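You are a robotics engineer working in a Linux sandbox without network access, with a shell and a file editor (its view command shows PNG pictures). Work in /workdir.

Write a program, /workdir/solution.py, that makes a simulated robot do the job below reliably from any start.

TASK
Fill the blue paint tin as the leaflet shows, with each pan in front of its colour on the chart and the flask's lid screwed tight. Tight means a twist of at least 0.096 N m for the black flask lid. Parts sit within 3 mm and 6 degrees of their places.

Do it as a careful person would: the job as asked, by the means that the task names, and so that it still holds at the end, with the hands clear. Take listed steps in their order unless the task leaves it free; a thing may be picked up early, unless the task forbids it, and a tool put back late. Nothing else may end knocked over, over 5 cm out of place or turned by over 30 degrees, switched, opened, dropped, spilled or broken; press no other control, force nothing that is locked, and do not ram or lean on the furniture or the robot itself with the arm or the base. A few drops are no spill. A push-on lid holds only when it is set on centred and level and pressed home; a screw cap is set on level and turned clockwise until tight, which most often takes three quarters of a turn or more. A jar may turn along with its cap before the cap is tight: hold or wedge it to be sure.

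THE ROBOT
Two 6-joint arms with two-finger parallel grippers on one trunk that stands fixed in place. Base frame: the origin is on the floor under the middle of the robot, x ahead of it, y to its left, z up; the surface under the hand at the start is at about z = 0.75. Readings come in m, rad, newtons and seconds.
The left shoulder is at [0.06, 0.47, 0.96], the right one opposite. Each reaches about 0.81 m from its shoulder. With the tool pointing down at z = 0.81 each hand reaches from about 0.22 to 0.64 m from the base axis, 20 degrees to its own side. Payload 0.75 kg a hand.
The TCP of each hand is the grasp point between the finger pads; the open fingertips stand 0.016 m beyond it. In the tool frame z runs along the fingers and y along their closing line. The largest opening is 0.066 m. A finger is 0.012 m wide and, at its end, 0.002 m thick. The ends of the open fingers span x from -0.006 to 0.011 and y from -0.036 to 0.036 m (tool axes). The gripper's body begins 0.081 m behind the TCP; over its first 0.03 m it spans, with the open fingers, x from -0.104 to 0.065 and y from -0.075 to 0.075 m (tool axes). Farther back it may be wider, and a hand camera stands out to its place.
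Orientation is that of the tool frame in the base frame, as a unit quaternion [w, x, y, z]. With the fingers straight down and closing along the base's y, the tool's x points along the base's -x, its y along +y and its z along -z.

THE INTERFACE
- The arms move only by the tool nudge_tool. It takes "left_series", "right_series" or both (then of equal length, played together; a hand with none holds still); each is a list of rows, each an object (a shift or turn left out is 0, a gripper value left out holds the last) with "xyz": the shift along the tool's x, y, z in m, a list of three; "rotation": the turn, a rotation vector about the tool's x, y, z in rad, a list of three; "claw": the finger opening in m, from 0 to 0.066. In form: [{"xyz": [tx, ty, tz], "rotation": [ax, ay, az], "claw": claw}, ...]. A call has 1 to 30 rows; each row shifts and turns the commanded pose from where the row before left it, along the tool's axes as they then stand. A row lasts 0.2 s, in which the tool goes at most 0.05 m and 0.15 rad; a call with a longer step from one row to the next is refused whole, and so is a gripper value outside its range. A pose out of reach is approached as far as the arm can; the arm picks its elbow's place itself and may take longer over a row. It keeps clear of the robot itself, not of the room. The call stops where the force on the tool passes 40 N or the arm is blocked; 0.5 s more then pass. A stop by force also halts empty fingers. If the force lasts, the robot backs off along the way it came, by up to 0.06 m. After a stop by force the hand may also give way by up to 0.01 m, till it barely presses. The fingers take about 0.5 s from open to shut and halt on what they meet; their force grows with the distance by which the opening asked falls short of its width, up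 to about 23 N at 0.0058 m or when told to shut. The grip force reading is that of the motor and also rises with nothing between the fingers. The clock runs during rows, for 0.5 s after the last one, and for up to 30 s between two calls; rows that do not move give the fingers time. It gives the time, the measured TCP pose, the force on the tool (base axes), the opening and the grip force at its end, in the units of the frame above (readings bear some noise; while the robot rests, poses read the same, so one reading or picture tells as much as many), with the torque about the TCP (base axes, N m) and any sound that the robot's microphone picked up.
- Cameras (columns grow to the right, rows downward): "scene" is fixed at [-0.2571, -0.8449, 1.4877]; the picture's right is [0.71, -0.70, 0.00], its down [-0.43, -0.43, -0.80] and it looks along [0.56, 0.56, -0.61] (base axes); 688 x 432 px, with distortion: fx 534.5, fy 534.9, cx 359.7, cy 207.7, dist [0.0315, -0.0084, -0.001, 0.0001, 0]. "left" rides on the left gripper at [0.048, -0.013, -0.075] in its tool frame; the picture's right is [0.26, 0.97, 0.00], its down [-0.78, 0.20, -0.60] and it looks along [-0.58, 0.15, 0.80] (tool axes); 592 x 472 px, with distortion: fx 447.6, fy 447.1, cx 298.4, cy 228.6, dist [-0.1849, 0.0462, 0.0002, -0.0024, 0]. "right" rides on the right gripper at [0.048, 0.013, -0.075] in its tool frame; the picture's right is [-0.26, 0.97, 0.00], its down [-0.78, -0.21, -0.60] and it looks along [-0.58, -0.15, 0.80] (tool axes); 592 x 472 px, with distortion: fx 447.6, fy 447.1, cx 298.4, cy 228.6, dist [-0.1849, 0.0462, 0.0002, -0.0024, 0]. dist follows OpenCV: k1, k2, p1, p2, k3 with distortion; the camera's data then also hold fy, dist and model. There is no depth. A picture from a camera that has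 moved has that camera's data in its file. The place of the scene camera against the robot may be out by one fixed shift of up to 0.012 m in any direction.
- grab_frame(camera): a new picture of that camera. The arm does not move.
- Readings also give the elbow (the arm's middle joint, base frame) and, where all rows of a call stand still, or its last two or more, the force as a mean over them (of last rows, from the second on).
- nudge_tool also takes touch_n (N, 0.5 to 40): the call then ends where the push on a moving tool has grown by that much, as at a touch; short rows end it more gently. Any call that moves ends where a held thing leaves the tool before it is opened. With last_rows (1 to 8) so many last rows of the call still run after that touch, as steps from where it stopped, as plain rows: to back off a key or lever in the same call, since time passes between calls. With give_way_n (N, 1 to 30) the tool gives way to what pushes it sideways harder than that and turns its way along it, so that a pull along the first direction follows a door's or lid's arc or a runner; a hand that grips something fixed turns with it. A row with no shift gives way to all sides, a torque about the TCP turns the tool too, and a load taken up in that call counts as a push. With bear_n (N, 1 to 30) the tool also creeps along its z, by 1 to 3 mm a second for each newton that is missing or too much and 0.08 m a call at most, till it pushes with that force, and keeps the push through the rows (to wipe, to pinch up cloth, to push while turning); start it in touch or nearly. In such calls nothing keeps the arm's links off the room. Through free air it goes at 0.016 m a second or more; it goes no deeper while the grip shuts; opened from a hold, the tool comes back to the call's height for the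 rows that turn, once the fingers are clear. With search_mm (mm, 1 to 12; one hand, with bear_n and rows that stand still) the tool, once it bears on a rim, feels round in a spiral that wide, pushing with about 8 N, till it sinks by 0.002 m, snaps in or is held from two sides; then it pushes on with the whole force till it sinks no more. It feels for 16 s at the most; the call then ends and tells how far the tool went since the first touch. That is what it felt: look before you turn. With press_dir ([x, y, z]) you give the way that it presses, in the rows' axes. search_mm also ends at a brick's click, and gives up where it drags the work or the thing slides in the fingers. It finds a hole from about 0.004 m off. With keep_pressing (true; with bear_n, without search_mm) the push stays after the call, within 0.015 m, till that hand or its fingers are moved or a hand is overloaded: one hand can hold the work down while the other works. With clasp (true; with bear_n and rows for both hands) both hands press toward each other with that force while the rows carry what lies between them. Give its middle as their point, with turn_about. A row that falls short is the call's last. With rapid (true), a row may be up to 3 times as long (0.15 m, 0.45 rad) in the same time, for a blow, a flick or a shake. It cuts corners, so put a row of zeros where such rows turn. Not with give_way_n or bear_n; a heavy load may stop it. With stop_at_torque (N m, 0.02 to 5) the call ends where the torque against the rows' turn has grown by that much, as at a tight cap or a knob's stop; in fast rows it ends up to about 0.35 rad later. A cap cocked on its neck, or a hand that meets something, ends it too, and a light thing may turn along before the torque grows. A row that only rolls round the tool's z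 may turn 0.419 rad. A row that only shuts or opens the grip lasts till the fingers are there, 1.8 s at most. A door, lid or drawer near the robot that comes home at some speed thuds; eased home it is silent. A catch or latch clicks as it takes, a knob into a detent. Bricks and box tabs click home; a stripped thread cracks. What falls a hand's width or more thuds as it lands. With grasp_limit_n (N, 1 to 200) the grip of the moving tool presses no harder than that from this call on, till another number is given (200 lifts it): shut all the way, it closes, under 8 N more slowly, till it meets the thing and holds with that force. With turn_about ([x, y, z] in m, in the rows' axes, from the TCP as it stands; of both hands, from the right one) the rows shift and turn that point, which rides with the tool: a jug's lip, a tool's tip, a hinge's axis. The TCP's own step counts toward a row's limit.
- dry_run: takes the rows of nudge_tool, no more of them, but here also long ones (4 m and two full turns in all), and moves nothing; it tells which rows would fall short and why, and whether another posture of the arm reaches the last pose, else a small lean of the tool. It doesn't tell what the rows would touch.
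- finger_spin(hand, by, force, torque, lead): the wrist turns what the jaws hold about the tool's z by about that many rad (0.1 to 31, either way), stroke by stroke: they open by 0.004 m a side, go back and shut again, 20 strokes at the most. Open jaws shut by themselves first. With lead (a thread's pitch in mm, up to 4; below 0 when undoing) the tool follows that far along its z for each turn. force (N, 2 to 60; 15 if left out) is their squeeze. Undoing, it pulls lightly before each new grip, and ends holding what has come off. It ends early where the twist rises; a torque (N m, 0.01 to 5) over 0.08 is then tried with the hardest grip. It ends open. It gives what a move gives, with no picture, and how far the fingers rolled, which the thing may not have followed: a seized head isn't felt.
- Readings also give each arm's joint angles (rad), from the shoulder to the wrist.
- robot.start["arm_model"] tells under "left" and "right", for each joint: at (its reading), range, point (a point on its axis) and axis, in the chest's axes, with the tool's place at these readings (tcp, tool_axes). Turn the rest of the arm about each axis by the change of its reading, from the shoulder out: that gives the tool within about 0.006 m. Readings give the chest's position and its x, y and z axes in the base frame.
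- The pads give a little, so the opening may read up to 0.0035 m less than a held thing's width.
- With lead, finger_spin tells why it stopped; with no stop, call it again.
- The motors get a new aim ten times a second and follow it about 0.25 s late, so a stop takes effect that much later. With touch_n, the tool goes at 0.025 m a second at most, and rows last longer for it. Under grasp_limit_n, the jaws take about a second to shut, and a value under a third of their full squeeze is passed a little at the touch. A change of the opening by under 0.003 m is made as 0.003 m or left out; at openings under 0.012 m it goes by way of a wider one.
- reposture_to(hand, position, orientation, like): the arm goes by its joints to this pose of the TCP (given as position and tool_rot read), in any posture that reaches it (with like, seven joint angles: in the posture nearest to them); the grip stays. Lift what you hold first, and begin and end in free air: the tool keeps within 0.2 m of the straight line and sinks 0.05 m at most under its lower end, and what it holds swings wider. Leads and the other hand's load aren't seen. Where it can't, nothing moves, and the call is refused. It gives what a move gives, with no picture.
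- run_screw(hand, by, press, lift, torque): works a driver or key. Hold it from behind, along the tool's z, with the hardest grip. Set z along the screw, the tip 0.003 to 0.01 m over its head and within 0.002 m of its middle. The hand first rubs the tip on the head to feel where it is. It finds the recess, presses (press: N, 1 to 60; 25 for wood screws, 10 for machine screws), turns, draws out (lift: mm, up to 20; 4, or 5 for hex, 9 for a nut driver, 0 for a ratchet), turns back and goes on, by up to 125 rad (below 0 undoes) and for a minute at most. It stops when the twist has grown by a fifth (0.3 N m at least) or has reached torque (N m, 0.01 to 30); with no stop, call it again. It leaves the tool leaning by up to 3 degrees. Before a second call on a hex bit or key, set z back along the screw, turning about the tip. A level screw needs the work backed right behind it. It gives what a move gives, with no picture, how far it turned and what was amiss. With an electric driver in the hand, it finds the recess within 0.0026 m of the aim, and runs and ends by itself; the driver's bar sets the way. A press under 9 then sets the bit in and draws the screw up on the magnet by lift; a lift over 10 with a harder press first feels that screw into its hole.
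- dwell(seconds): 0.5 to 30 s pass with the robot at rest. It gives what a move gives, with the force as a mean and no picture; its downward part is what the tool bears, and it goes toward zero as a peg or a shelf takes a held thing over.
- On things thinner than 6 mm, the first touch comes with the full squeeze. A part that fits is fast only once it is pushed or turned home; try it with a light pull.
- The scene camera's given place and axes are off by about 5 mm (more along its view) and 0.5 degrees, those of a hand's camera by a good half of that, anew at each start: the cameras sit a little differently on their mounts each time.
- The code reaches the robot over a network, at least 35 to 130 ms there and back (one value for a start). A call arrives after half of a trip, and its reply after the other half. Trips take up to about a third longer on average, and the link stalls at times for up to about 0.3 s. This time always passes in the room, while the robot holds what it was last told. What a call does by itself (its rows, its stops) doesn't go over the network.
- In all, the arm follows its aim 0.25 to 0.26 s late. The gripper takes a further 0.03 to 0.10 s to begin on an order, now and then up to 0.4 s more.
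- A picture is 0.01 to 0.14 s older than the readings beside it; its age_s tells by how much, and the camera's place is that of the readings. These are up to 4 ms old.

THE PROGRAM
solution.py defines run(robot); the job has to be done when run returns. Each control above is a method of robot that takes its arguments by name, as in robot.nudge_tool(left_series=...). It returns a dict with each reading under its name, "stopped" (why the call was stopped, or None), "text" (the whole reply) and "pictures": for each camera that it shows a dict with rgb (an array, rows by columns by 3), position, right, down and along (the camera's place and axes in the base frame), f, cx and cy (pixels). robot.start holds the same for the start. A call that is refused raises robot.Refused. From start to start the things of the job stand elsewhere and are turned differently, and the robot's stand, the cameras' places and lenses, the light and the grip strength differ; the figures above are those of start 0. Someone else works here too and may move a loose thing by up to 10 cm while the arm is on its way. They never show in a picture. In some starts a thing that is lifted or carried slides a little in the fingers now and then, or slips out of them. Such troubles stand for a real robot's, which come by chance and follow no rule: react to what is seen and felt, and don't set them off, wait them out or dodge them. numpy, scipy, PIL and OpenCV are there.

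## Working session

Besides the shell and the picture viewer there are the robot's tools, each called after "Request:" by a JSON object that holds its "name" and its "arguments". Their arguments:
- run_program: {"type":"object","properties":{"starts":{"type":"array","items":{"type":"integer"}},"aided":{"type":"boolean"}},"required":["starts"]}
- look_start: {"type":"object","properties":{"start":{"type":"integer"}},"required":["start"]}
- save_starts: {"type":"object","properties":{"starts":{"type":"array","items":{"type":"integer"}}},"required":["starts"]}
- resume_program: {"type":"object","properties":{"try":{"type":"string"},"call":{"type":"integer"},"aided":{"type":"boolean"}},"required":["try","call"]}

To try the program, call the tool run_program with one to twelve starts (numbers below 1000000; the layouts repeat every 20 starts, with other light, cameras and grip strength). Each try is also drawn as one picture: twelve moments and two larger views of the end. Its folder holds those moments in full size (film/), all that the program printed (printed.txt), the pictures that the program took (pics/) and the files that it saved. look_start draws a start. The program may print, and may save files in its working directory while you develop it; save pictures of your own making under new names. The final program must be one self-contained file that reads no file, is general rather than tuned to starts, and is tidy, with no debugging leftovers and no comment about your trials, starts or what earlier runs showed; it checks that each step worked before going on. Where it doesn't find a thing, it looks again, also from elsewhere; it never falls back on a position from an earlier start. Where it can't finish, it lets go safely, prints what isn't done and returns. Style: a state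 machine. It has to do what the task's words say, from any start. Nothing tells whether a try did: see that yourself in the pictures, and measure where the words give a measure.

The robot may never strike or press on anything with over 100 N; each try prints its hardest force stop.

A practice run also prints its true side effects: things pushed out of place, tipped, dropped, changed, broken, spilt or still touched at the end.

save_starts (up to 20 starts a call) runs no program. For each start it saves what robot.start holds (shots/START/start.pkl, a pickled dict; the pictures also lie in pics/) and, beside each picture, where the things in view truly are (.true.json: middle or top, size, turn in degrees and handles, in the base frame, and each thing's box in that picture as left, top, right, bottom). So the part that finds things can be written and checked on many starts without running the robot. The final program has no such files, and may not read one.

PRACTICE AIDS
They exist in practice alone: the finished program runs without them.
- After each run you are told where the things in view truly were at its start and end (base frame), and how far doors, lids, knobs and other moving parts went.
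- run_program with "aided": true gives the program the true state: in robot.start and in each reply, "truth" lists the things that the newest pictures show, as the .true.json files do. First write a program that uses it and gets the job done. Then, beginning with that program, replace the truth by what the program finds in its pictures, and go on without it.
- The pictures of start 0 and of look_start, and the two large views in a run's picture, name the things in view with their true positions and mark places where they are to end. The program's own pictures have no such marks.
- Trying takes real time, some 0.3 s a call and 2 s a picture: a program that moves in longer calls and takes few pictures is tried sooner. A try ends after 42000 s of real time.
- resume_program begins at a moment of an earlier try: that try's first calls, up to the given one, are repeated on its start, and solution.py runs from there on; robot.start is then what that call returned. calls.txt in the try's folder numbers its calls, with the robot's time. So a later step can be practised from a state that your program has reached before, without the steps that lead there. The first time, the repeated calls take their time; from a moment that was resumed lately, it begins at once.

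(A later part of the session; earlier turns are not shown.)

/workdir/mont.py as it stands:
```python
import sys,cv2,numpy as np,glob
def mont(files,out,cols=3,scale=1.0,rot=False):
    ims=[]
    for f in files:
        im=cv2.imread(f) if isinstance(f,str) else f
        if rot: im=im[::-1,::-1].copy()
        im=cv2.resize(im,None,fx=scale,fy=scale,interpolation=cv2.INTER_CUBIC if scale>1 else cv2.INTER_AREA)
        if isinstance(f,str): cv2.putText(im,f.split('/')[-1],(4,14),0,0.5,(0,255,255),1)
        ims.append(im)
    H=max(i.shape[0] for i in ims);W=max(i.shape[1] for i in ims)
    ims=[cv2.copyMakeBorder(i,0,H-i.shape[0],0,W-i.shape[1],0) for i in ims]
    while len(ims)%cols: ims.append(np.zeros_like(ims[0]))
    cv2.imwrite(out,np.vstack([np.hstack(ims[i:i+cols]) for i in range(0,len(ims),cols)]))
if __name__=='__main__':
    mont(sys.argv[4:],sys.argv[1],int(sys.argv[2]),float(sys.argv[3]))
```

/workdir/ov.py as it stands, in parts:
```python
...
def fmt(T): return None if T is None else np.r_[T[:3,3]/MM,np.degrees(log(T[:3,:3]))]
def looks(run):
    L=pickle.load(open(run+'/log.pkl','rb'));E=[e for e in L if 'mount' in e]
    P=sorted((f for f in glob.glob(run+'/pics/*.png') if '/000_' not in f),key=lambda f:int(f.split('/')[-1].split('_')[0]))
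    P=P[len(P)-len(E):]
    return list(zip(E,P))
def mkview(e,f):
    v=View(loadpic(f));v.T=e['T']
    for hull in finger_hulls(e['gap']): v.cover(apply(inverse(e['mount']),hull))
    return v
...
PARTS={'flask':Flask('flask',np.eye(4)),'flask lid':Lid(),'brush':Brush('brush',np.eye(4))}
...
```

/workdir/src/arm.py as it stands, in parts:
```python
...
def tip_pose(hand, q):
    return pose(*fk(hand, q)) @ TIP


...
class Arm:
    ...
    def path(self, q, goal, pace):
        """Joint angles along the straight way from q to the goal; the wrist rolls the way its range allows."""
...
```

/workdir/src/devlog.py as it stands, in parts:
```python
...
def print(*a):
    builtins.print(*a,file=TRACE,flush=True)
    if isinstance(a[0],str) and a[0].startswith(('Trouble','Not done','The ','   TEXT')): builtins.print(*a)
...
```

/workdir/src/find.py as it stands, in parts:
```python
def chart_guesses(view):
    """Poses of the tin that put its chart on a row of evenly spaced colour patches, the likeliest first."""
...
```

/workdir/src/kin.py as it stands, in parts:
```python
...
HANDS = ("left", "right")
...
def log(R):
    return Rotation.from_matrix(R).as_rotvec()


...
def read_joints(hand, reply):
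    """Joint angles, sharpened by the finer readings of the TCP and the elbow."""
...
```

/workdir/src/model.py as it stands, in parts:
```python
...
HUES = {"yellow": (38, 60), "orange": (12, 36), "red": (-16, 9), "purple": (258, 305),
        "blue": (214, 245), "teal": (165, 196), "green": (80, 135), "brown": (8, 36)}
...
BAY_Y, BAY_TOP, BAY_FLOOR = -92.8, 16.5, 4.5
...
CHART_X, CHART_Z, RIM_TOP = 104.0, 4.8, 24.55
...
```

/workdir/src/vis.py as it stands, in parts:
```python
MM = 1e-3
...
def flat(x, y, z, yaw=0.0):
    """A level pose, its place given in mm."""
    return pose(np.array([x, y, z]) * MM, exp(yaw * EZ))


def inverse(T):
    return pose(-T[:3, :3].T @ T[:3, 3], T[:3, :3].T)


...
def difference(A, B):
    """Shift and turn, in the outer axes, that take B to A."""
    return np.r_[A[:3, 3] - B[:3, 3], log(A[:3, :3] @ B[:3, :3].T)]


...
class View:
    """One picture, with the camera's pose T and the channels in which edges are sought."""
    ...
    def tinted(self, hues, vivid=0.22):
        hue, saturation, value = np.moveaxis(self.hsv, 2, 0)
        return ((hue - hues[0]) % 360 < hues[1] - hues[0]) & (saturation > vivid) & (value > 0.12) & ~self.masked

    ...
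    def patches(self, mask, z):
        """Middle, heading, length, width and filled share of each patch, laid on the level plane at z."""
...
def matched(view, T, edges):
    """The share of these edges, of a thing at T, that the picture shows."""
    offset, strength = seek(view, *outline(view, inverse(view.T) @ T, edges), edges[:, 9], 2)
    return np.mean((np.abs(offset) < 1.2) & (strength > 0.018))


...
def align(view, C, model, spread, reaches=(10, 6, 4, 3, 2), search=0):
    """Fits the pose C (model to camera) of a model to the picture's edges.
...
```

```bash
cd /workdir && python3 - <<'E'
import pickle
for k in range(20):
    s=pickle.load(open(f'shots/{k}/start.pkl','rb'))
    print(k,s['left_position'],s['left_joint angles'][3],s['right_position'],s['right_joint angles'][3])
E
grep -v "move\|     fit\|   look" runs/022_start18/trace.txt | cut -c1-200 | head -150
```

```text
0 [0.2842, 0.0543, 1.0397] 1.038 [0.365, -0.2012, 1.0049] 1.517
1 [0.3498, 0.0416, 0.9922] 0.873 [0.3558, -0.3436, 1.0213] 1.817
2 [0.3198, 0.1504, 1.0025] 1.497 [0.3115, -0.1683, 1.0859] 1.312
3 [0.3411, 0.0929, 0.9975] 1.203 [0.3716, -0.26, 1.0658] 1.466
4 [0.3246, 0.1408, 1.0281] 1.372 [0.3332, -0.1163, 1.0176] 1.276
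5 [0.2615, 0.125, 1.0955] 1.243 [0.3887, -0.1497, 0.9669] 1.353
6 [0.379, 0.2922, 1.0557] 1.545 [0.3454, -0.0623, 0.9656] 1.115
7 [0.3455, 0.2361, 1.0761] 1.457 [0.2705, -0.1014, 1.0596] 1.253
8 [0.3208, 0.1497, 1.0448] 1.367 [0.3678, -0.1963, 0.9926] 1.522
9 [0.3692, 0.1942, 1.0329] 1.4 [0.3892, -0.1478, 0.9668] 1.342
10 [0.2756, 0.0897, 1.0841] 1.079 [0.3705, -0.1913, 1.0] 1.48
11 [0.4338, 0.3364, 1.0155] 1.532 [0.2833, -0.0522, 1.0507] 0.981
12 [0.3405, 0.0918, 0.9668] 1.285 [0.3067, -0.1759, 1.0749] 1.398
13 [0.325, 0.1395, 1.0162] 1.405 [0.3124, -0.1657, 1.0644] 1.384
14 [0.3578, 0.2166, 1.0554] 1.435 [0.3425, -0.0797, 0.9947] 1.136
15 [0.347, 0.2337, 1.0511] 1.534 [0.3414, -0.0842, 1.0173] 1.087
16 [0.351, 0.0331, 0.9648] 0.904 [0.3548, -0.4013, 1.069] 1.735
17 [0.3333, 0.1177, 1.0235] 1.26 [0.3408, -0.2416, 1.0171] 1.677
18 [0.4454, 0.2645, 0.9906] 1.408 [0.2859, -0.0345, 1.047] 0.866
19 [0.3505, 0.0321, 0.9654] 0.899 [0.3607, -0.3183, 1.0401] 1.709
PREPARE None
LOCATE_TIN None
     anchor [355.4 151.1 759.8   0.    0.    0.7]
SURVEY None
     seen [('orange pan', [59, 148, 1]), ('purple pan', [-19, 226, -4]), ('teal pan', [56, 244, -6]), ('green pan', [-19, 165, -3]), ('brush', [115, 208, 15])]
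     seen []
     seen [('yellow pan', [-29, -246, 0]), ('red pan', [36, -190, -10]), ('blue pan', [-24, -186, -7]), ('brown pan', [33, -251, -9])]
PLAN yellow pan left cost 3.4 tilt 20 final
PICK yellow pan
     seen [('yellow pan', [-20, -225, 1]), ('brown pan', [41, -225, 1])]
     seen [('yellow pan', [-20, -225, 1]), ('brown pan', [41, -225, 1])]
Trouble: the yellow pan is not where it was
RECOVER yellow pan
PLAN yellow pan left cost 3.5 tilt 10 final
PICK yellow pan
     seen [('yellow pan', [-20, -225, 0]), ('brown pan', [41, -225, 0]), ('flask lid', [117, -262, 0])]
     gap 28.799999999999997 held [-0.   0.7  0.6 -0.  -0.   0. ]
CARRY yellow pan
INSERT yellow pan
RELEASE yellow pan
PLAN orange pan left cost 0.0 tilt 0 final
PICK orange pan
     seen [('orange pan', [60, 146, -1]), ('teal pan', [56, 244, -4]), ('green pan', [-19, 164, -2])]
     gap 28.799999999999997 held [-0.   0.1  0.7 -0.  -0.   0. ]
CARRY orange pan
INSERT orange pan
RELEASE orange pan
PLAN red pan left cost 1.9 tilt 15 final
PICK red pan
     seen [('red pan', [-1, -209, 0]), ('brown pan', [39, -227, 0])]
     seen [('red pan', [-1, -209, 0]), ('brown pan', [39, -227, 0])]
Trouble: the red pan is not where it was
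RECOVER red pan
PLAN red pan left cost 4.8 tilt 25 final
PICK red pan
     seen [('red pan', [0, -209, 1]), ('brown pan', [40, -227, 0]), ('flask lid', [114, -263, 2])]
     gap 28.799999999999997 held [-0.   0.5 -0.6  0.1  0.  -0. ]
CARRY red pan
INSERT red pan
RELEASE red pan
PLAN purple pan left cost 0.0 tilt 0 final
PICK purple pan
     seen [('purple pan', [-17, 224, -1]), ('teal pan', [56, 241, -1]), ('green pan', [-18, 164, -1])]
     gap 28.799999999999997 held [-0.   0.2  0.6  0.1  0.   0. ]
CARRY purple pan
INSERT purple pan
RELEASE purple pan
PLAN blue pan left cost 0.3 tilt 5 final
PICK blue pan
     seen [('blue pan', [-19, -166, 0])]
     seen [('blue pan', [-19, -166, 0])]
Trouble: the blue pan is not where it was
RECOVER blue pan
PLAN blue pan left cost 1.7 tilt 15 final
PICK blue pan
     seen [('blue pan', [-19, -166, 0])]
     gap 28.799999999999997 held [-0.   0.2 -0.1  0.1  0.  -0. ]
CARRY blue pan
INSERT blue pan
RELEASE blue pan
PLAN teal pan left cost 2.6 tilt 0 final
PICK teal pan
     seen [('teal pan', [56, 241, -1]), ('green pan', [-18, 163, -2])]
     gap 28.799999999999997 held [ 0.  -1.3 -0.1 -0.2 -0.   0. ]
CARRY teal pan
INSERT teal pan
RELEASE teal pan
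PLAN green pan left cost 0.0 tilt 0 final
PICK green pan
     seen [('green pan', [-17, 163, -1])]
     gap 28.799999999999997 held [ 0.  -0.1  0.2 -0.1 -0.   0. ]
CARRY green pan
INSERT green pan
RELEASE green pan
PLAN brown pan right cost 2.6 tilt 15 final
PICK brown pan
     seen [('brown pan', [36, -248, -2])]
     seen [('brown pan', [36, -248, -2])]
Trouble: the brown pan is not where it was
RECOVER brown pan
PLAN brown pan right cost 5.9 tilt 25 final
PICK brown pan
     seen [('brown pan', [36, -248, -2])]
     gap 29.1 held [ 0.   0.1  0.1 -0.2  0.   0. ]
CARRY brown pan
Trouble: the paint tin was not found
RECOVER brown pan
CARRY brown pan
Trouble: the paint tin was not found
RECOVER brown pan
CARRY brown pan
SET_DOWN brown pan
RELEASE brown pan
PLAN brown pan left cost 0.0 tilt 0 final
PICK brown pan
     seen [('brown pan', [-44, -135, 1])]
     seen [('brown pan', [-44, -135, 1])]
Trouble: the brown pan is not where it was
RECOVER brown pan
PLAN brown pan left cost 0.8 tilt 10 final
PICK brown pan
     seen [('brown pan', [-43, -135, 0])]
     gap 28.799999999999997 held [-0.   1.2  0.3  0.3  0.   0. ]
CARRY brown pan
INSERT brown pan
RELEASE brown pan
PLAN brush left cost 0.0 tilt 0 final
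PICK brush
     seen [('brush', [116, 207, 16])]
     gap 7.7 held [-0.   0.8  0.4  0.2  0.   0. ]
CARRY brush
LAY_IN brush
RELEASE brush
SEARCH flask
     seen []
     seen []
     seen []
     seen [('flask', [108, -220, -3])]
PLAN flask right cost 5.3 tilt 10 final
PICK flask
     seen [('flask', [117, -196, 2])]
     seen [('flask', [117, -196, 2])]
Trouble: the flask is not where it was
RECOVER flask
PLAN flask right cost 3.1 tilt 20 final
PICK flask
     seen [('flask', [118, -198, -1])]
     gap 35.0 held [-0.  -1.3  0.1 -0.1  0.   0. ]
CARRY flask
INSERT flask
LOWER flask
RELEASE flask
Trouble: the flask is not where it was put
RECOVER flask
PLAN flask left cost 0.0 tilt 0 final
PICK flask
     seen [('flask', [0, -93, 4])]
     seen [('flask', [0, -93, 4])]
Trouble: the flask is not where it was
RECOVER flask
PLAN flask left cost 0.8 tilt 10 final
PICK flask
     seen []
     gap 35.0 held [ 0.  -0.5  0.1 -0.1 -0.  -0. ]
CARRY flask
INSERT flask
LOWER flask
RELEASE flask
Trouble: the flask is not where it was put
RECOVER flask
```

```bash
cd /workdir && sed -n 1,34p runs/022_start18/trace.txt | cut -c1-200; grep -n -A42 "PLAN brown pan right cost 2.6" runs/022_start18/trace.txt | cut -c1-150; grep -n -A26 "PLAN flask right cost 3.1" runs/022_start18/trace.txt | tail -1;  grep -n -B4 -A8 "flask is not where it was put" runs/022_start18/trace.txt
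```

```text
PREPARE None
LOCATE_TIN None
   look 1 left True [-354.4 -152.3    0.1  -18.   -14.3  -49.8] t 13.4
   look 2 left True [ -8.    2.1   0.4 -10.3   9.9   4.4] t 16.3
     anchor [355.4 151.1 759.8   0.    0.    0.7]
SURVEY None
   look 3 left True [-1.6  0.6  1.  -3.   2.5  1.2] t 18.8
     seen [('orange pan', [59, 148, 1]), ('purple pan', [-19, 226, -4]), ('teal pan', [56, 244, -6]), ('green pan', [-19, 165, -3]), ('brush', [115, 208, 15])]
   look 4 right False [0. 0. 0. 0. 0. 0.] t 29.1
     seen []
   look 5 right False [0. 0. 0. 0. 0. 0.] t 32.1
     seen [('yellow pan', [-29, -246, 0]), ('red pan', [36, -190, -10]), ('blue pan', [-24, -186, -7]), ('brown pan', [33, -251, -9])]
PLAN yellow pan left cost 3.4 tilt 20 final
PICK yellow pan
   look 6 left False [0. 0. 0. 0. 0. 0.] t 44.7
     fit yellow pan 0.0 None
     seen [('yellow pan', [-20, -225, 1]), ('brown pan', [41, -225, 1])]
     seen [('yellow pan', [-20, -225, 1]), ('brown pan', [41, -225, 1])]
Trouble: the yellow pan is not where it was
RECOVER yellow pan
PLAN yellow pan left cost 3.5 tilt 10 final
PICK yellow pan
   look 7 left False [0. 0. 0. 0. 0. 0.] t 46.9
     fit yellow pan 1.0 [ -20.1 -224.4    1.3   -0.2   -0.1    5. ]
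     seen [('yellow pan', [-20, -225, 0]), ('brown pan', [41, -225, 0]), ('flask lid', [117, -262, 0])]
     move 10 [ 0.3 -0.   0.4  1.5 -2.7 -1.1] q3 0.76
   look 8 left False [0. 0. 0. 0. 0. 0.] t 49.2
     fit yellow pan 1.0 [ -20.2 -224.4    1.1   -0.1   -0.3    5. ]
     move 10 [ 0.5 -0.6  1.3 -3.8 -3.5 -0.5] q3 0.77
     move 10 [ 0.1 -1.  -0.6 -0.6  0.6 -0.6] q3 0.76
     gap 28.799999999999997 held [-0.   0.7  0.6 -0.  -0.   0. ]
CARRY yellow pan
   look 9 left True [-0.8 -0.4  0.1 -2.8  1.9  0.2] t 58.3
     fit yellow pan 1.0 [15.5 98.9 39.3 -8.1 -4.7 -0.4]
234:PLAN brown pan right cost 2.6 tilt 15 final
235-PICK brown pan
236-   look 51 right False [0. 0. 0. 0. 0. 0.] t 247.2
237-     fit brown pan 0.0 None
238-     seen [('brown pan', [36, -248, -2])]
239-     seen [('brown pan', [36, -248, -2])]
240-Trouble: the brown pan is not where it was
241-RECOVER brown pan
242-PLAN brown pan right cost 5.9 tilt 25 final
243-PICK brown pan
244-   look 52 right False [0. 0. 0. 0. 0. 0.] t 249.3
245-     fit brown pan 1.0 [  36.2 -247.9   -2.    -2.2    0.2 -176.8]
246-     seen [('brown pan', [36, -248, -2])]
247-     move 10 [ 0.2 -0.4  1.2  0.7  2.9  2.9] q3 0.88
248-   look 53 right False [0. 0. 0. 0. 0. 0.] t 251.4
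249-     fit brown pan 1.0 [  37.9 -247.8   -1.6   -3.8   -0.5 -177.5]
250-     move 10 [-0.6 -0.2  0.2 -5.1  2.5  1.4] q3 0.86
251-     gap 29.1 held [ 0.   0.1  0.1 -0.2  0.   0. ]
252-CARRY brown pan
253-   look 54 right False [0. 0. 0. 0. 0. 0.] t 262.9
254-   look 55 right False [0. 0. 0. 0. 0. 0.] t 268.4
255-   look 56 right False [0. 0. 0. 0. 0. 0.] t 270.8
256-   look 57 right False [0. 0. 0. 0. 0. 0.] t 273.2
257-Trouble: the paint tin was not found
258-RECOVER brown pan
259-CARRY brown pan
260-   look 58 right False [0. 0. 0. 0. 0. 0.] t 277.2
261-   look 59 right False [0. 0. 0. 0. 0. 0.] t 282.7
262-   look 60 right False [0. 0. 0. 0. 0. 0.] t 285.1
263-   look 61 right False [0. 0. 0. 0. 0. 0.] t 287.3
264-Trouble: the paint tin was not found
265-RECOVER brown pan
266-CARRY brown pan
267-   look 62 right False [0. 0. 0. 0. 0. 0.] t 291.0
268-     fit brown pan 0.0 None
269-     fit brown pan 0.0 None
270-SET_DOWN brown pan
271-     move 10 [ 0.4  0.1 -0.5  3.8 -0.6 -2.3] q3 1.59
272-   look 63 right False [0. 0. 0. 0. 0. 0.] t 293.0
273-     fit brown pan 0.0 None
274-     fit brown pan 0.0 None
275-     move 3 [ 0.   0.4 -0.2  1.9  1.2  0.3] q3 1.59
276-RELEASE brown pan
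389-RELEASE flask
388-     move 2 [ 0.1  0.9 10.6 12.6 -6.2 -4.9] q3 1.09
389-RELEASE flask
390-   look 88 right True [-0.  -0.5  0.3 -1.   1.1 -1. ] t 407.0
391-     fit flask 0.0 None
392:Trouble: the flask is not where it was put
393-RECOVER flask
394-PLAN flask left cost 0.0 tilt 0 final
395-PICK flask
396-   look 89 left True [ 0.3 -0.1 -0.9  0.6  0.3 -0.9] t 419.8
397-     fit flask 0.0 None
398-     seen [('flask', [0, -93, 4])]
399-     seen [('flask', [0, -93, 4])]
400-Trouble: the flask is not where it was
--
427-     move 2 [-0.3 -0.3  1.5 -3.2 -4.6  3.8] q3 1.51
428-RELEASE flask
429-   look 95 left False [0. 0. 0. 0. 0. 0.] t 441.8
430-     fit flask 0.0 None
431:Trouble: the flask is not where it was put
432-RECOVER flask
433-     move 10 [-0.3  0.2 -0.8  0.8  1.   0.3] q3 1.50
434-PLAN flask left cost 3.0 tilt 20 final
435-PICK flask
436-   look 96 left True [ 0.3 -0.4  0.1 -0.7  0.2  2.8] t 444.7
437-     fit flask 0.6 [  0.1 -95.6   5.   -0.9   0.3  -0.2]
438-     seen []
439-     seen []
```

```bash
cd /workdir && python3 - <<'E'
from ov import *
L=pickle.load(open('runs/022_start18/log.pkl','rb'));E=[e for e in L if 'mount' in e]
s=pickle.load(open('shots/18/start.pkl','rb'))
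for h in HANDS:
    m=[e['mount'] for e in E if e['h']==h][0];m0=inverse(tip_pose(h,read_joints(h,s)))@View(s['pictures'][h]).T
    print(h,fmt(inverse(m0)@m))
for run in sorted(glob.glob('runs/02[12]_*')):
    try: L=pickle.load(open(run+'/log.pkl','rb'))
    except Exception: continue
    E=[e for e in L if 'mount' in e]
    if E: print(run,len(glob.glob(run+'/pics/*.png'))-3-len(E),[fmt([e['mount'] for e in E if e['h']==h][0]) for h in HANDS],fmt(E[-1]['anchor']))
E
```

```text
left [ 2.5 -2.  -4.6 -0.  -0.  -0.1]
right [ 2.3  0.6  0.2  0.1 -0.1  0.3]
runs/021_start11 0 [array([ 44.4, -13.9, -94. , -31.2, -24.1,  72.3]), array([ 43.5,  12.8, -90.5, -25.8, -33.3, 100.9])] [249.7 147.5 758.1   0.    0.   -0.3]
runs/021_start6 0 [array([ 43.7, -11.2, -90.4, -31.1, -23.9,  72.5]), array([ 44.3,  12.6, -90.5, -25.6, -33.3, 100.9])] [250.  146.7 756.9   0.    0.   -0.5]
runs/021_start7 0 [array([ 42.3,  -9. , -88.3, -31.2, -23.9,  72.3]), array([ 44.5,  12.4, -89.8, -25.6, -33.4, 100.9])] [353.3  96.3 759.6   0.    0.   -0.7]
runs/021_start8 0 [array([ 40. , -11.7, -86.3, -31.1, -23.9,  72.3]), array([ 47.4,  10.5, -93.3, -25.7, -33.3, 101. ])] [250.8  42.8 758.9   0.    0.   -1.2]
runs/022_start12 0 [array([ 45.7, -13.6, -88.9, -31.2, -24. ,  72.4]), array([ 46.3,  15.6, -91.1, -25.6, -33.4, 100.7])] [346.6  -1.9 757.8   0.    0.   -0.4]
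runs/022_start13 0 [array([ 41.1, -10.7, -89.4, -31.4, -24. ,  72.3]), array([ 46.2,   9.4, -87.3, -25.7, -33.4, 100.7])] [301.4  44.9 756.8   0.    0.   -0.9]
runs/022_start14 0 [array([ 46.1, -11. , -92.4, -31.2, -23.9,  72.5]), array([ 48. ,  11.5, -92.7, -25.9, -33.4, 100.9])] [248.9  92.6 758.3   0.    0.   -1.6]
runs/022_start15 0 [array([ 47.3, -12.9, -93.1, -31.2, -24. ,  72.6]), array([ 44.9,  11.5, -88.3, -25.8, -33.4, 100.8])] [258.8  98.7 757.8   0.    0.    0.2]
runs/022_start17 0 [array([ 42.1, -13.6, -87.4, -31. , -24.1,  72.2]), array([ 44.1,  14.9, -87.4, -25.7, -33.3, 100.8])] [367.6   5.3 758.9   0.    0.    0.9]
runs/022_start18 0 [array([ 49. , -12.5, -92.1, -31.2, -24.1,  72.2]), array([ 43.3,  15. , -90.7, -25.7, -33.3, 101.1])] [356.1 149.9 758.1   0.    0.    0.2]
```

```bash
cd /workdir && python3 ov.py runs/022_start18 4 5 54 56 88 95
```

```text
54 runs/022_start18/pics/190_right.png held [   3.4    0.     7.5  113.3 -113.3  -25.3]
56 runs/022_start18/pics/194_right.png held [   3.4    0.     7.5  113.3 -113.3  -25.3]
```

View /workdir/v/c.png

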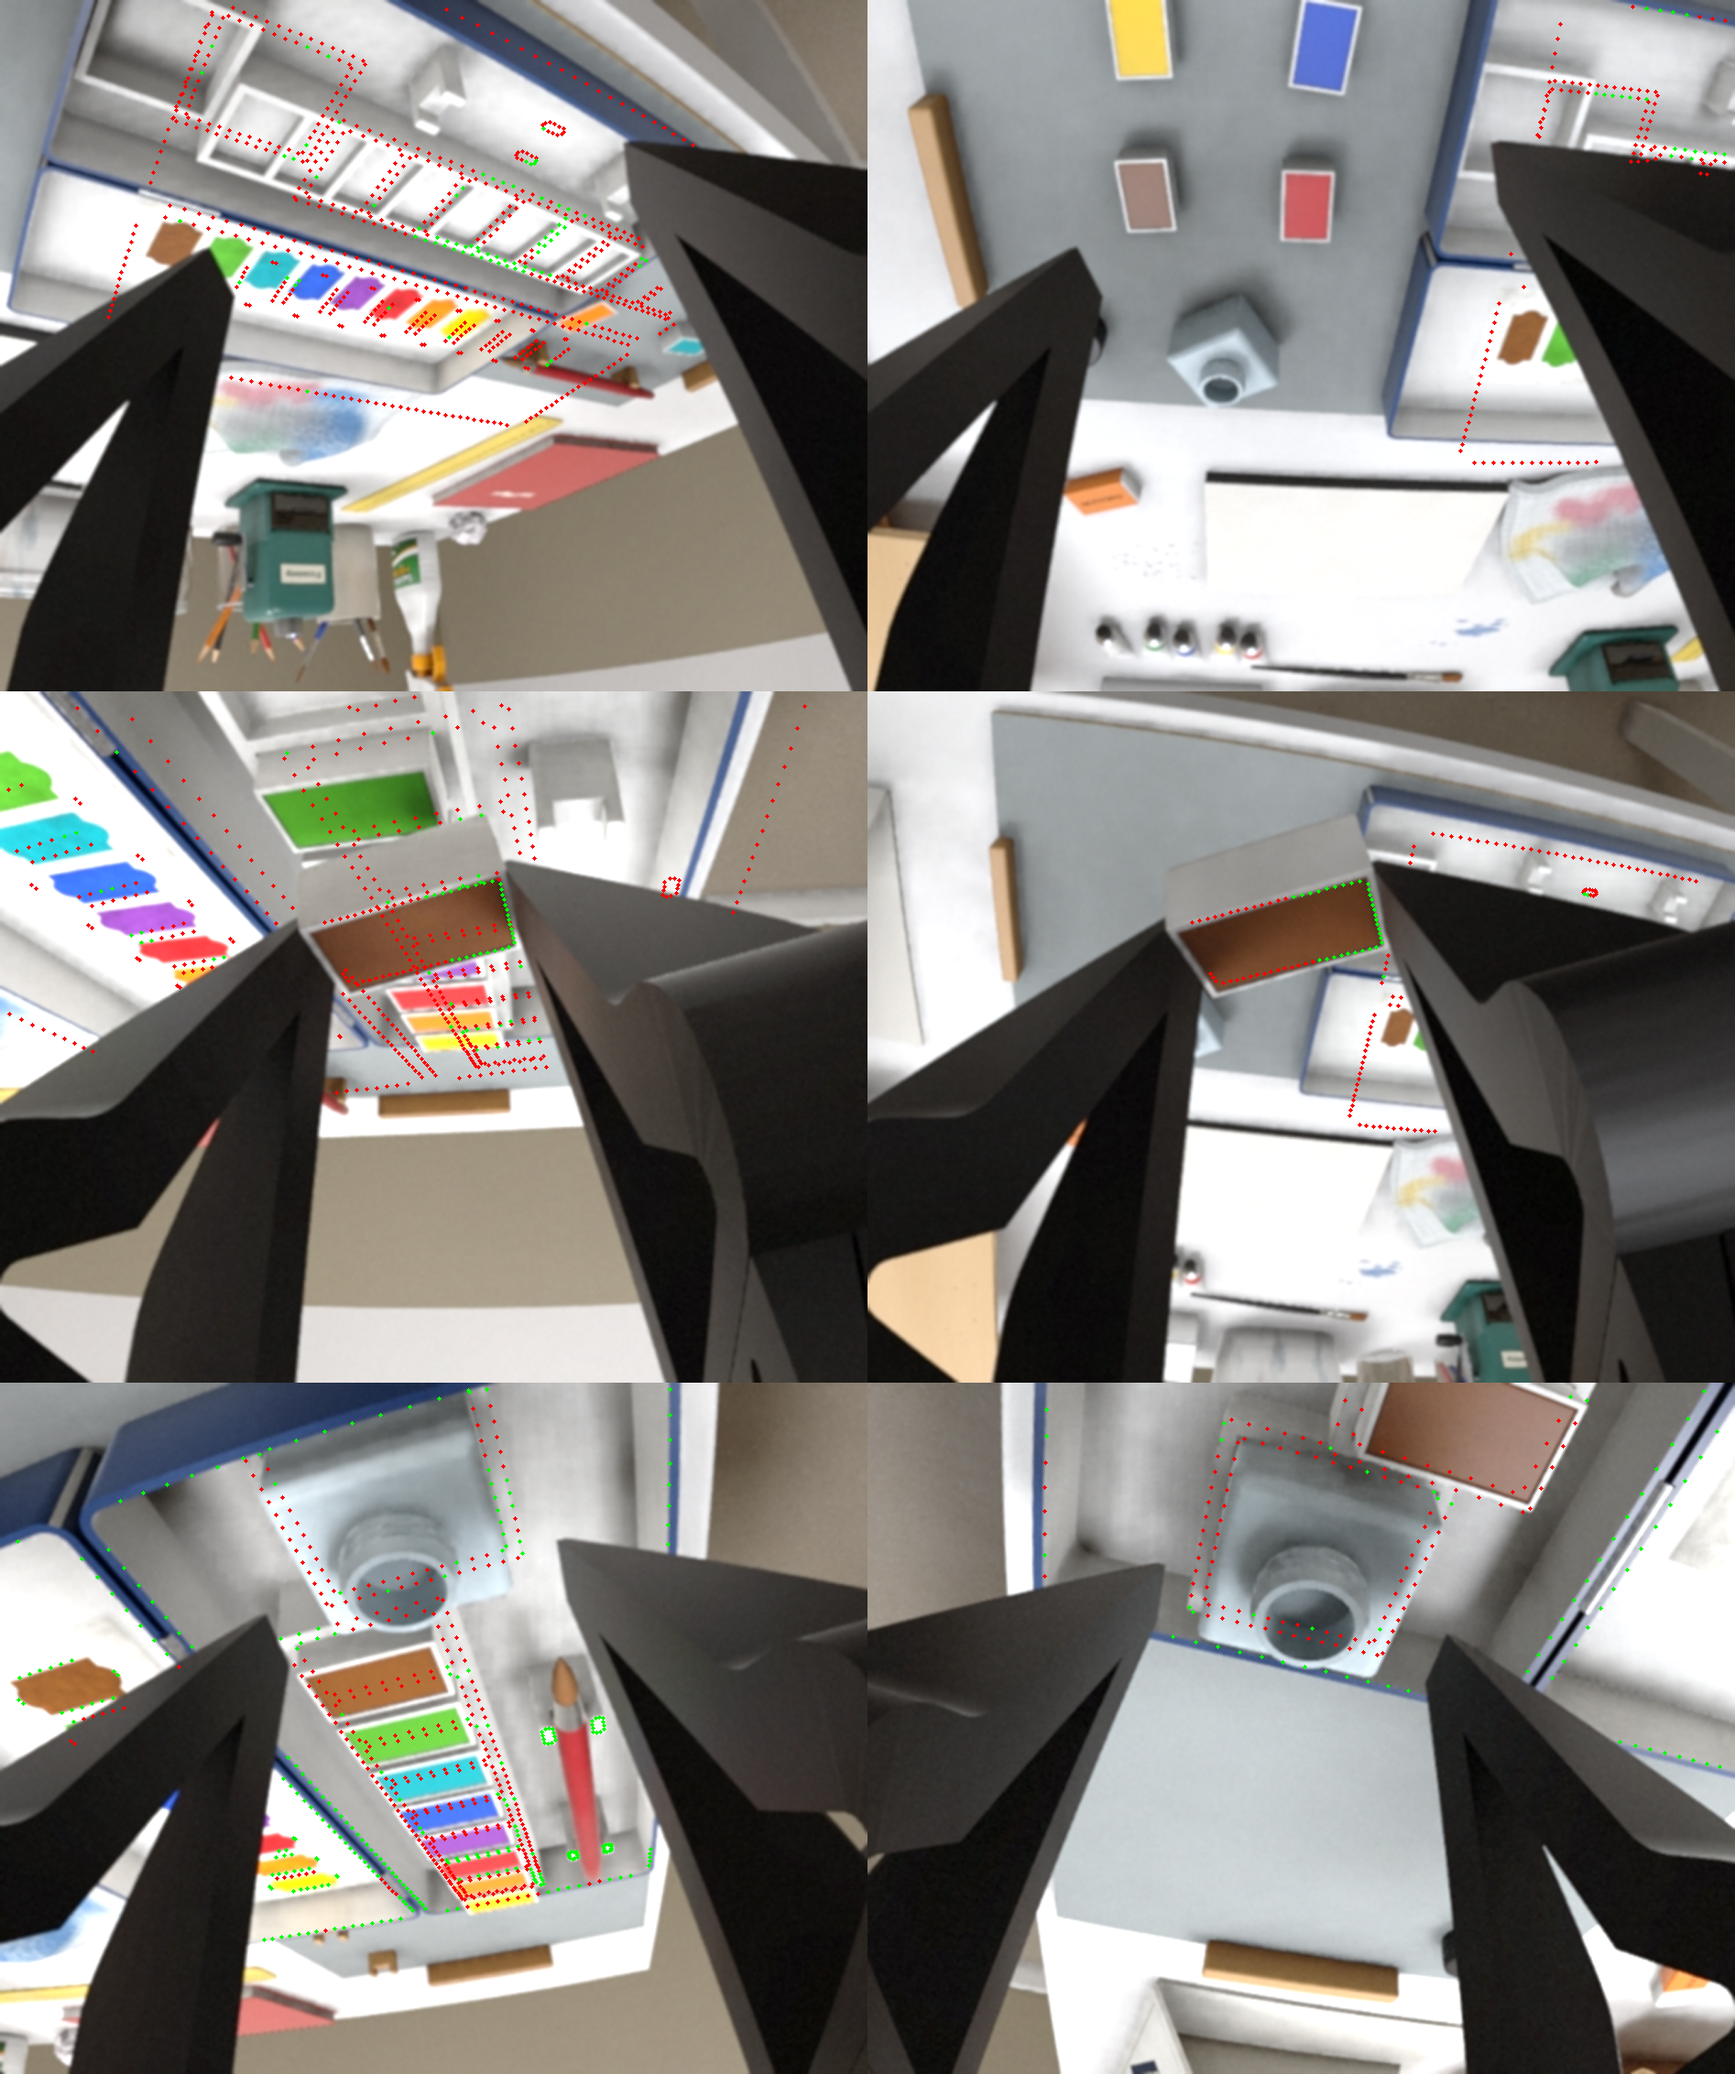

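```bash
cd /workdir && sed -n 362,470p runs/022_start18/trace.txt | cut -c1-150; cat > t16.py <<'E'
from ov import *
LK=looks('runs/022_start18')
v=mkview(*LK[3])
for k,colour in enumerate(HUES):
    print(colour,[(m.round(),round(l),round(w)) for m,_,l,w,_ in v.patches(v.tinted(HUES[colour]),CHART_Z*MM) if l>12 and l<70])
for T in chart_guesses(v)[:6]:
    fit = align(v, inverse(v.T) @ T, tin_model, [0.02] * 3 + [0.07] * 3, (16, 12, 8, 6, 4, 3, 2))
    print(fmt(T),fit.share,fit.count,fmt(v.T@fit.C))
p=PARTS['flask'];p.share=0
for k in (88,89,95,96):
    v=mkview(*LK[k-1])
    for z in (4.5,9,15):
        T,s=p.fit(v,flat(0,BAY_Y,z),[0.003,0.003,0.003,0.1,0.1,0.1],16);print(k,z,round(s,2),fmt(T),T is not None and matched(v,T,p.MOUTH))
E
python3 t16.py
```

```text
RECOVER flask
PLAN flask right cost 3.1 tilt 20 final
PICK flask
   look 83 right False [0. 0. 0. 0. 0. 0.] t 385.1
     fit flask 0.9 [ 117.4 -198.2   -1.     0.1   -0.5  -58.3]
     seen [('flask', [118, -198, -1])]
     move 10 [-1.3 -0.3 -0.6 -5.1  3.3  0.5] q3 1.23
   look 84 right False [0. 0. 0. 0. 0. 0.] t 387.3
     fit flask 0.7 [ 117.8 -197.1   -0.9    0.1   -0.   -60.4]
     move 10 [ 0.6  0.4 -0.3 -0.6  0.2 -1. ] q3 1.22
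     gap 35.0 held [-0.  -1.3  0.1 -0.1  0.   0. ]
CARRY flask
   look 85 right True [-2.7  0.   1.4  5.8  2.9 -2.4] t 394.4
     fit flask 0.0 None
     fit flask 0.0 None
INSERT flask
     move 8 [ 0.4  0.7 -0.4 -1.5 -6.   9.9] q3 1.20
   look 86 right True [-0.4 -0.3  0.  -0.9 -0.5  0. ] t 396.3
     fit flask 0.62 [  1.9 -90.2  21.6   4.   -4.2   0.7]
     fit flask 0.67 [  2.  -89.9  21.5   4.3  -4.2   0.7]
     move 2 [-0.7 -0.2 -0.2 -2.8  0.2  1.7] q3 1.21
     move 1.5 [  1.1   1.7   3.3  10.3  -2.3 -11.7] q3 1.21
   look 87 right True [ 0.3  0.3  0.  -0.3  0.6  0.5] t 401.8
     fit flask 0.0 None
     fit flask 0.0 None
LOWER flask
     move 2 [ 0.1  0.9 10.6 12.6 -6.2 -4.9] q3 1.09
RELEASE flask
   look 88 right True [-0.  -0.5  0.3 -1.   1.1 -1. ] t 407.0
     fit flask 0.0 None
Trouble: the flask is not where it was put
RECOVER flask
PLAN flask left cost 0.0 tilt 0 final
PICK flask
   look 89 left True [ 0.3 -0.1 -0.9  0.6  0.3 -0.9] t 419.8
     fit flask 0.0 None
     seen [('flask', [0, -93, 4])]
     seen [('flask', [0, -93, 4])]
Trouble: the flask is not where it was
RECOVER flask
PLAN flask left cost 0.8 tilt 10 final
PICK flask
   look 90 left True [-0.1  0.2  0.1  0.   0.7  1.2] t 421.8
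     fit flask 0.9 [  0.2 -92.4   4.3   0.5  -0.3   0.3]
     seen []
     move 10 [-0.7 -0.5  0.1 -2.7 -0.8 -2.7] q3 1.51
   look 91 left False [0. 0. 0. 0. 0. 0.] t 423.7
     fit flask 0.62 [  0.1 -93.5   4.1  -0.3   0.1   1.5]
     move 10 [-0.2  0.4 -0.   0.5  1.4 -3.7] q3 1.51
     gap 35.0 held [ 0.  -0.5  0.1 -0.1 -0.  -0. ]
CARRY flask
   look 92 left True [-0.  -0.1  0.  -0.1 -0.1 -0.2] t 429.0
     fit flask 0.69 [  1.3 -95.1  38.5  -4.2  -3.8  -0.1]
     fit flask 0.69 [  1.3 -95.2  38.5  -4.3  -3.8  -0.1]
INSERT flask
     move 8 [-0.2 -0.3  1.  -2.1  2.6 -1.3] q3 1.60
   look 93 left True [ 0.1 -0.1 -0.   0.1  0.1 -0. ] t 430.8
     fit flask 0.7 [  1.4 -94.7  23.1  -3.9  -3.7  -0.2]
     fit flask 0.7 [  1.4 -94.7  23.1  -3.9  -3.7  -0.2]
     move 2 [0.  0.6 0.5 1.8 2.8 0.8] q3 1.60
     move 1.5 [ 0.3 -1.1  1.2 -5.3  1.5  3.5] q3 1.60
   look 94 left True [ 1.  -0.4  0.2 -0.5 -0.4  3.2] t 436.7
     fit flask 0.73 [ -0.1 -93.3  13.1  -3.5  -2.9   0.2]
     fit flask 0.72 [ -0.1 -93.3  13.1  -3.5  -2.9   0.2]
LOWER flask
     move 2 [-0.3 -0.3  1.5 -3.2 -4.6  3.8] q3 1.51
RELEASE flask
   look 95 left False [0. 0. 0. 0. 0. 0.] t 441.8
     fit flask 0.0 None
Trouble: the flask is not where it was put
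RECOVER flask
     move 10 [-0.3  0.2 -0.8  0.8  1.   0.3] q3 1.50
PLAN flask left cost 3.0 tilt 20 final
PICK flask
   look 96 left True [ 0.3 -0.4  0.1 -0.7  0.2  2.8] t 444.7
     fit flask 0.6 [  0.1 -95.6   5.   -0.9   0.3  -0.2]
     seen []
     seen []
Trouble: the flask is not where it was
RECOVER flask
SEARCH flask
   look 97 right True [ 2.4 -0.4  0.7  2.  -2.1  4.2] t 456.4
     seen []
   look 98 right True [-0.1 -0.1 -0.3 -0.3  0.4 -0.4] t 458.5
     seen []
   look 99 left True [-0.  -0.3 -0.2  1.6  0.6  1. ] t 469.4
     seen []
   look 100 right True [ 1.  -0.7 -1.1 -4.8 -0.2 -1.8] t 479.8
     seen [('flask lid', [119, -264, 0])]
   look 101 right True [-0.4  0.3  0.1  0.3 -0.   1.6] t 482.6
     seen []
   look 102 left True [ 0.  -0.1 -0.4  0.1  0.6  0.6] t 493.6
     seen []
   look 103 right True [ 0.1  0.5  0.5  1.5 -1.   0.1] t 504.8
     seen [('flask lid', [118, -263, 3])]
   look 104 right False [0. 0. 0. 0. 0. 0.] t 507.0
     seen [('flask lid', [120, -263, 2])]
   look 105 left True [-0.3 -0.2 -0.3  1.   0.1 -0.7] t 517.1
     seen []
   look 106 right False [0. 0. 0. 0. 0. 0.] t 527.9
     seen [('flask lid', [118, -264, 3])]
   look 107 left True [-0.2  0.   0.2 -0.1  0.  -0. ] t 538.5
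     seen []
   look 108 left True [-0.1 -0.2 -0.1  0.2  0.1 -2.3] t 541.2
     seen []
   look 109 left True [-0.3  0.2 -0.4  0.7  1.7  0.7] t 543.8
     seen []
   look 110 left False [0. 0. 0. 0. 0. 0.] t 546.6
     seen []
yellow [(array([721.,  82.]), 59, 18), (array([497., 338.]), 47, 12), (array([489., 287.]), 65, 16), (array([341., 495.]), 61, 17), (array([249., 435.]), 54, 26), (array([257., 330.]), 40, 15), (array([243., 375.]), 56, 17), (array([211., 363.]), 55, 24), (array([96., 41.]), 30, 17)]
orange [(array([390., 471.]), 39, 25), (array([341., 400.]), 43, 8), (array([332., 299.]), 63, 25), (array([245., 311.]), 48, 13), (array([172., 352.]), 28, 11), (array([ 94., 215.]), 38, 11), (array([110., 171.]), 36, 15), (array([110.,  92.]), 31, 23), (array([67., 96.]), 26, 17), (array([95., 22.]), 29, 16), (array([ 92., -98.]), 28, 16), (array([-102.,   53.]), 51, 26), (array([-75.,  10.]), 26, 5)]
red [(array([556.,  62.]), 58, 5), (array([199., -21.]), 46, 22), (array([95.,  2.]), 28, 16)]
purple [(array([ 94., -17.]), 28, 15)]
blue [(array([192.,   7.]), 16, 5), (array([72., 67.]), 29, 6), (array([ 94., -37.]), 29, 16)]
teal [(array([ 69., 173.]), 20, 10), (array([ 93., -57.]), 29, 16)]
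green [(array([493., 227.]), 44, 12), (array([ 90., -73.]), 25, 15)]
brown [(array([390., 471.]), 39, 25), (array([341., 400.]), 43, 8), (array([172., 352.]), 28, 11), (array([197., 208.]), 44, 9), (array([ 94., 215.]), 38, 11), (array([111., 170.]), 36, 16), (array([111.,  93.]), 32, 23), (array([67., 96.]), 26, 17), (array([95., 22.]), 29, 16), (array([ 92., -98.]), 28, 16), (array([-102.,   53.]), 51, 26), (array([-75.,  10.]), 26, 5)]
[-11.2 -44.4   0.    0.    0.   -2. ] 0.2481089258698941 164 [-16.  -45.4   7.8  -6.4  -0.2  -5.3]
[198.1  -9.9   0.    0.    0.  178. ] 0.1842948717948718 115 [ 233.     9.1  -12.6    6.8    5.  -178.2]
88 4.5 0.79 [  0.3 -91.4   4.    1.1  -0.2   0.4] 1.0
88 9 0.78 [  0.3 -91.5   4.    1.   -0.2   0.3] 1.0
88 15 0.24 [  0.3 -94.6  10.5  -1.9   0.6   2.1] 0.225
89 4.5 0.71 [  0.2 -93.2   4.1  -0.6  -0.3   0. ] 1.0
89 9 0.71 [  0.2 -93.2   4.2  -0.6  -0.3   0. ] 1.0
89 15 0.62 [  0.4 -91.9   6.5   0.   -0.7   0.1] 0.875
95 4.5 0.48 [ -0.7 -95.5   5.3   0.4   1.8   0.7] 0.275
95 9 0.38 [ -1.5 -92.5   8.7  -0.7   1.7  -1.7] 0.3
95 15 0.41 [  0.2 -92.4   8.4   1.8  -0.1  -0.1] 0.225
96 4.5 0.77 [  0.4 -92.7   4.3  -0.   -0.3   0.4] 1.0
96 9 0.6 [ -0.1 -95.7   5.1  -2.1   0.6  -0.4] 0.3
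96 15 0.61 [ -0.6 -93.7   7.1  -1.2   1.1  -0.8] 0.3
```

```bash
cd /workdir && cat > slides.py <<'E'
from ov import *
import os
for run in sorted(sum((glob.glob('runs/%s_*'%a) for a in sys.argv[1:]),[])):
    if not os.path.exists(run+'/log.pkl'): continue
    L=pickle.load(open(run+'/log.pkl','rb'));E=[e for e in L if 'mount' in e]
    out=[]
    for k,(a,b) in enumerate(zip(E,E[1:])):
        if a['held'] is not None and b['held'] is not None and a['part']==b['part']:
            d=difference(b['held'],a['held'])
            if np.linalg.norm(d[:3])>2.2*MM or np.linalg.norm(d[3:])>0.04: out.append((k+1,a['part'],(d[:3]/MM).round(1).tolist(),np.degrees(d[3:]).round().tolist()))
    print(run,out)
E
python3 slides.py 016 017 021 022; python3 ov.py runs/022_start18 85 86 87 96; python3 - <<'E'
import pickle
L=pickle.load(open('/workdir/runs/022_start18/log.pkl','rb'));n=0
for e in L:
    if 'mount' in e: n+=1
    elif 84<=n<=88: r=e['r'];print(n,r['t'],r['right_finger_gap'],r['right_grip_force'],r['right_ft_force'],r['stopped'])
E
```

```text
runs/016_start1 []
runs/016_start2 []
runs/016_start4 []
runs/017_start0 []
runs/017_start10 []
runs/017_start3 [(63, 'brush', [1.9, 0.0, -1.5], [-0.0, 0.0, 0.0]), (69, 'brush', [1.9, -0.0, -2.8], [0.0, 1.0, -0.0])]
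runs/017_start5 []
runs/017_start6 [(62, 'brush', [1.1, 0.1, -2.5], [-0.0, 2.0, -0.0]), (68, 'brush', [1.9, 0.2, -1.2], [-0.0, 0.0, 0.0]), (86, 'brush', [1.9, 0.1, -1.4], [-0.0, -0.0, -0.0]), (98, 'brush', [0.9, 0.1, -2.2], [-0.0, 2.0, 0.0]), (104, 'brush', [1.9, 0.2, -1.1], [-0.0, 0.0, 0.0]), (110, 'brush', [1.0, 0.1, -2.6], [-0.0, 2.0, 0.0])]
runs/017_start7 []
runs/017_start8 []
runs/017_start9 [(38, 'purple pan', [0.5, 0.1, 3.2], [0.0, 0.0, -0.0])]
runs/021_start11 [(16, 'yellow pan', [0.9, -0.0, -0.8], [-0.0, 5.0, 0.0])]
runs/021_start6 [(78, 'flask', [0.6, -0.0, 4.8], [-0.0, -2.0, 0.0]), (88, 'flask lid', [1.3, -0.0, 4.1], [-0.0, 0.0, -0.0])]
runs/021_start7 []
runs/021_start8 []
runs/022_start12 []
runs/022_start13 []
runs/022_start14 []
runs/022_start15 [(31, 'purple pan', [-0.0, 0.3, 2.4], [0.0, -2.0, -0.0]), (85, 'flask lid', [1.2, -0.1, 0.0], [-0.0, 7.0, -0.0])]
runs/022_start16 []
runs/022_start17 []
runs/022_start18 []
runs/022_start19 []
85 runs/022_start18/pics/279_right.png held [   6.8    0.    15.   116.3 -116.3  -20.7]
86 runs/022_start18/pics/281_right.png held [   6.5   -0.1   15.1  116.5 -116.4  -20.4]
87 runs/022_start18/pics/284_right.png held [   6.5   -0.1   15.1  116.5 -116.4  -20.4]
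84 388.9 0.048 0.1 [-8.9, -10.8, 3.4] None
84 390.3 0.035 32.9 [0.0, -0.3, -0.6] None
84 394.4 0.035 32.5 [1.8, 2.1, 3.6] None
85 396.3 0.035 33.1 [-7.2, -12.1, 1.9] None
86 398.1 0.035 33.3 [-2.2, -3.2, 5.2] None
86 401.8 0.035 32.8 [-4.9, -5.9, 4.6] None
87 404.4 0.035 33.1 [-5.1, -7.9, 13.8] None
87 405.8 0.0459 0.1 [2.8, 3.9, -5.7] None
87 407.0 0.0459 0.1 [0.5, -1.0, -6.0] None
88 413.9 0.0459 0.1 [4.2, 4.8, 3.0] None
88 415.5 0.0459 0.2 [2.0, 3.9, 3.4] None
88 419.8 0.0459 0.1 [2.9, 3.3, 2.7] None
```

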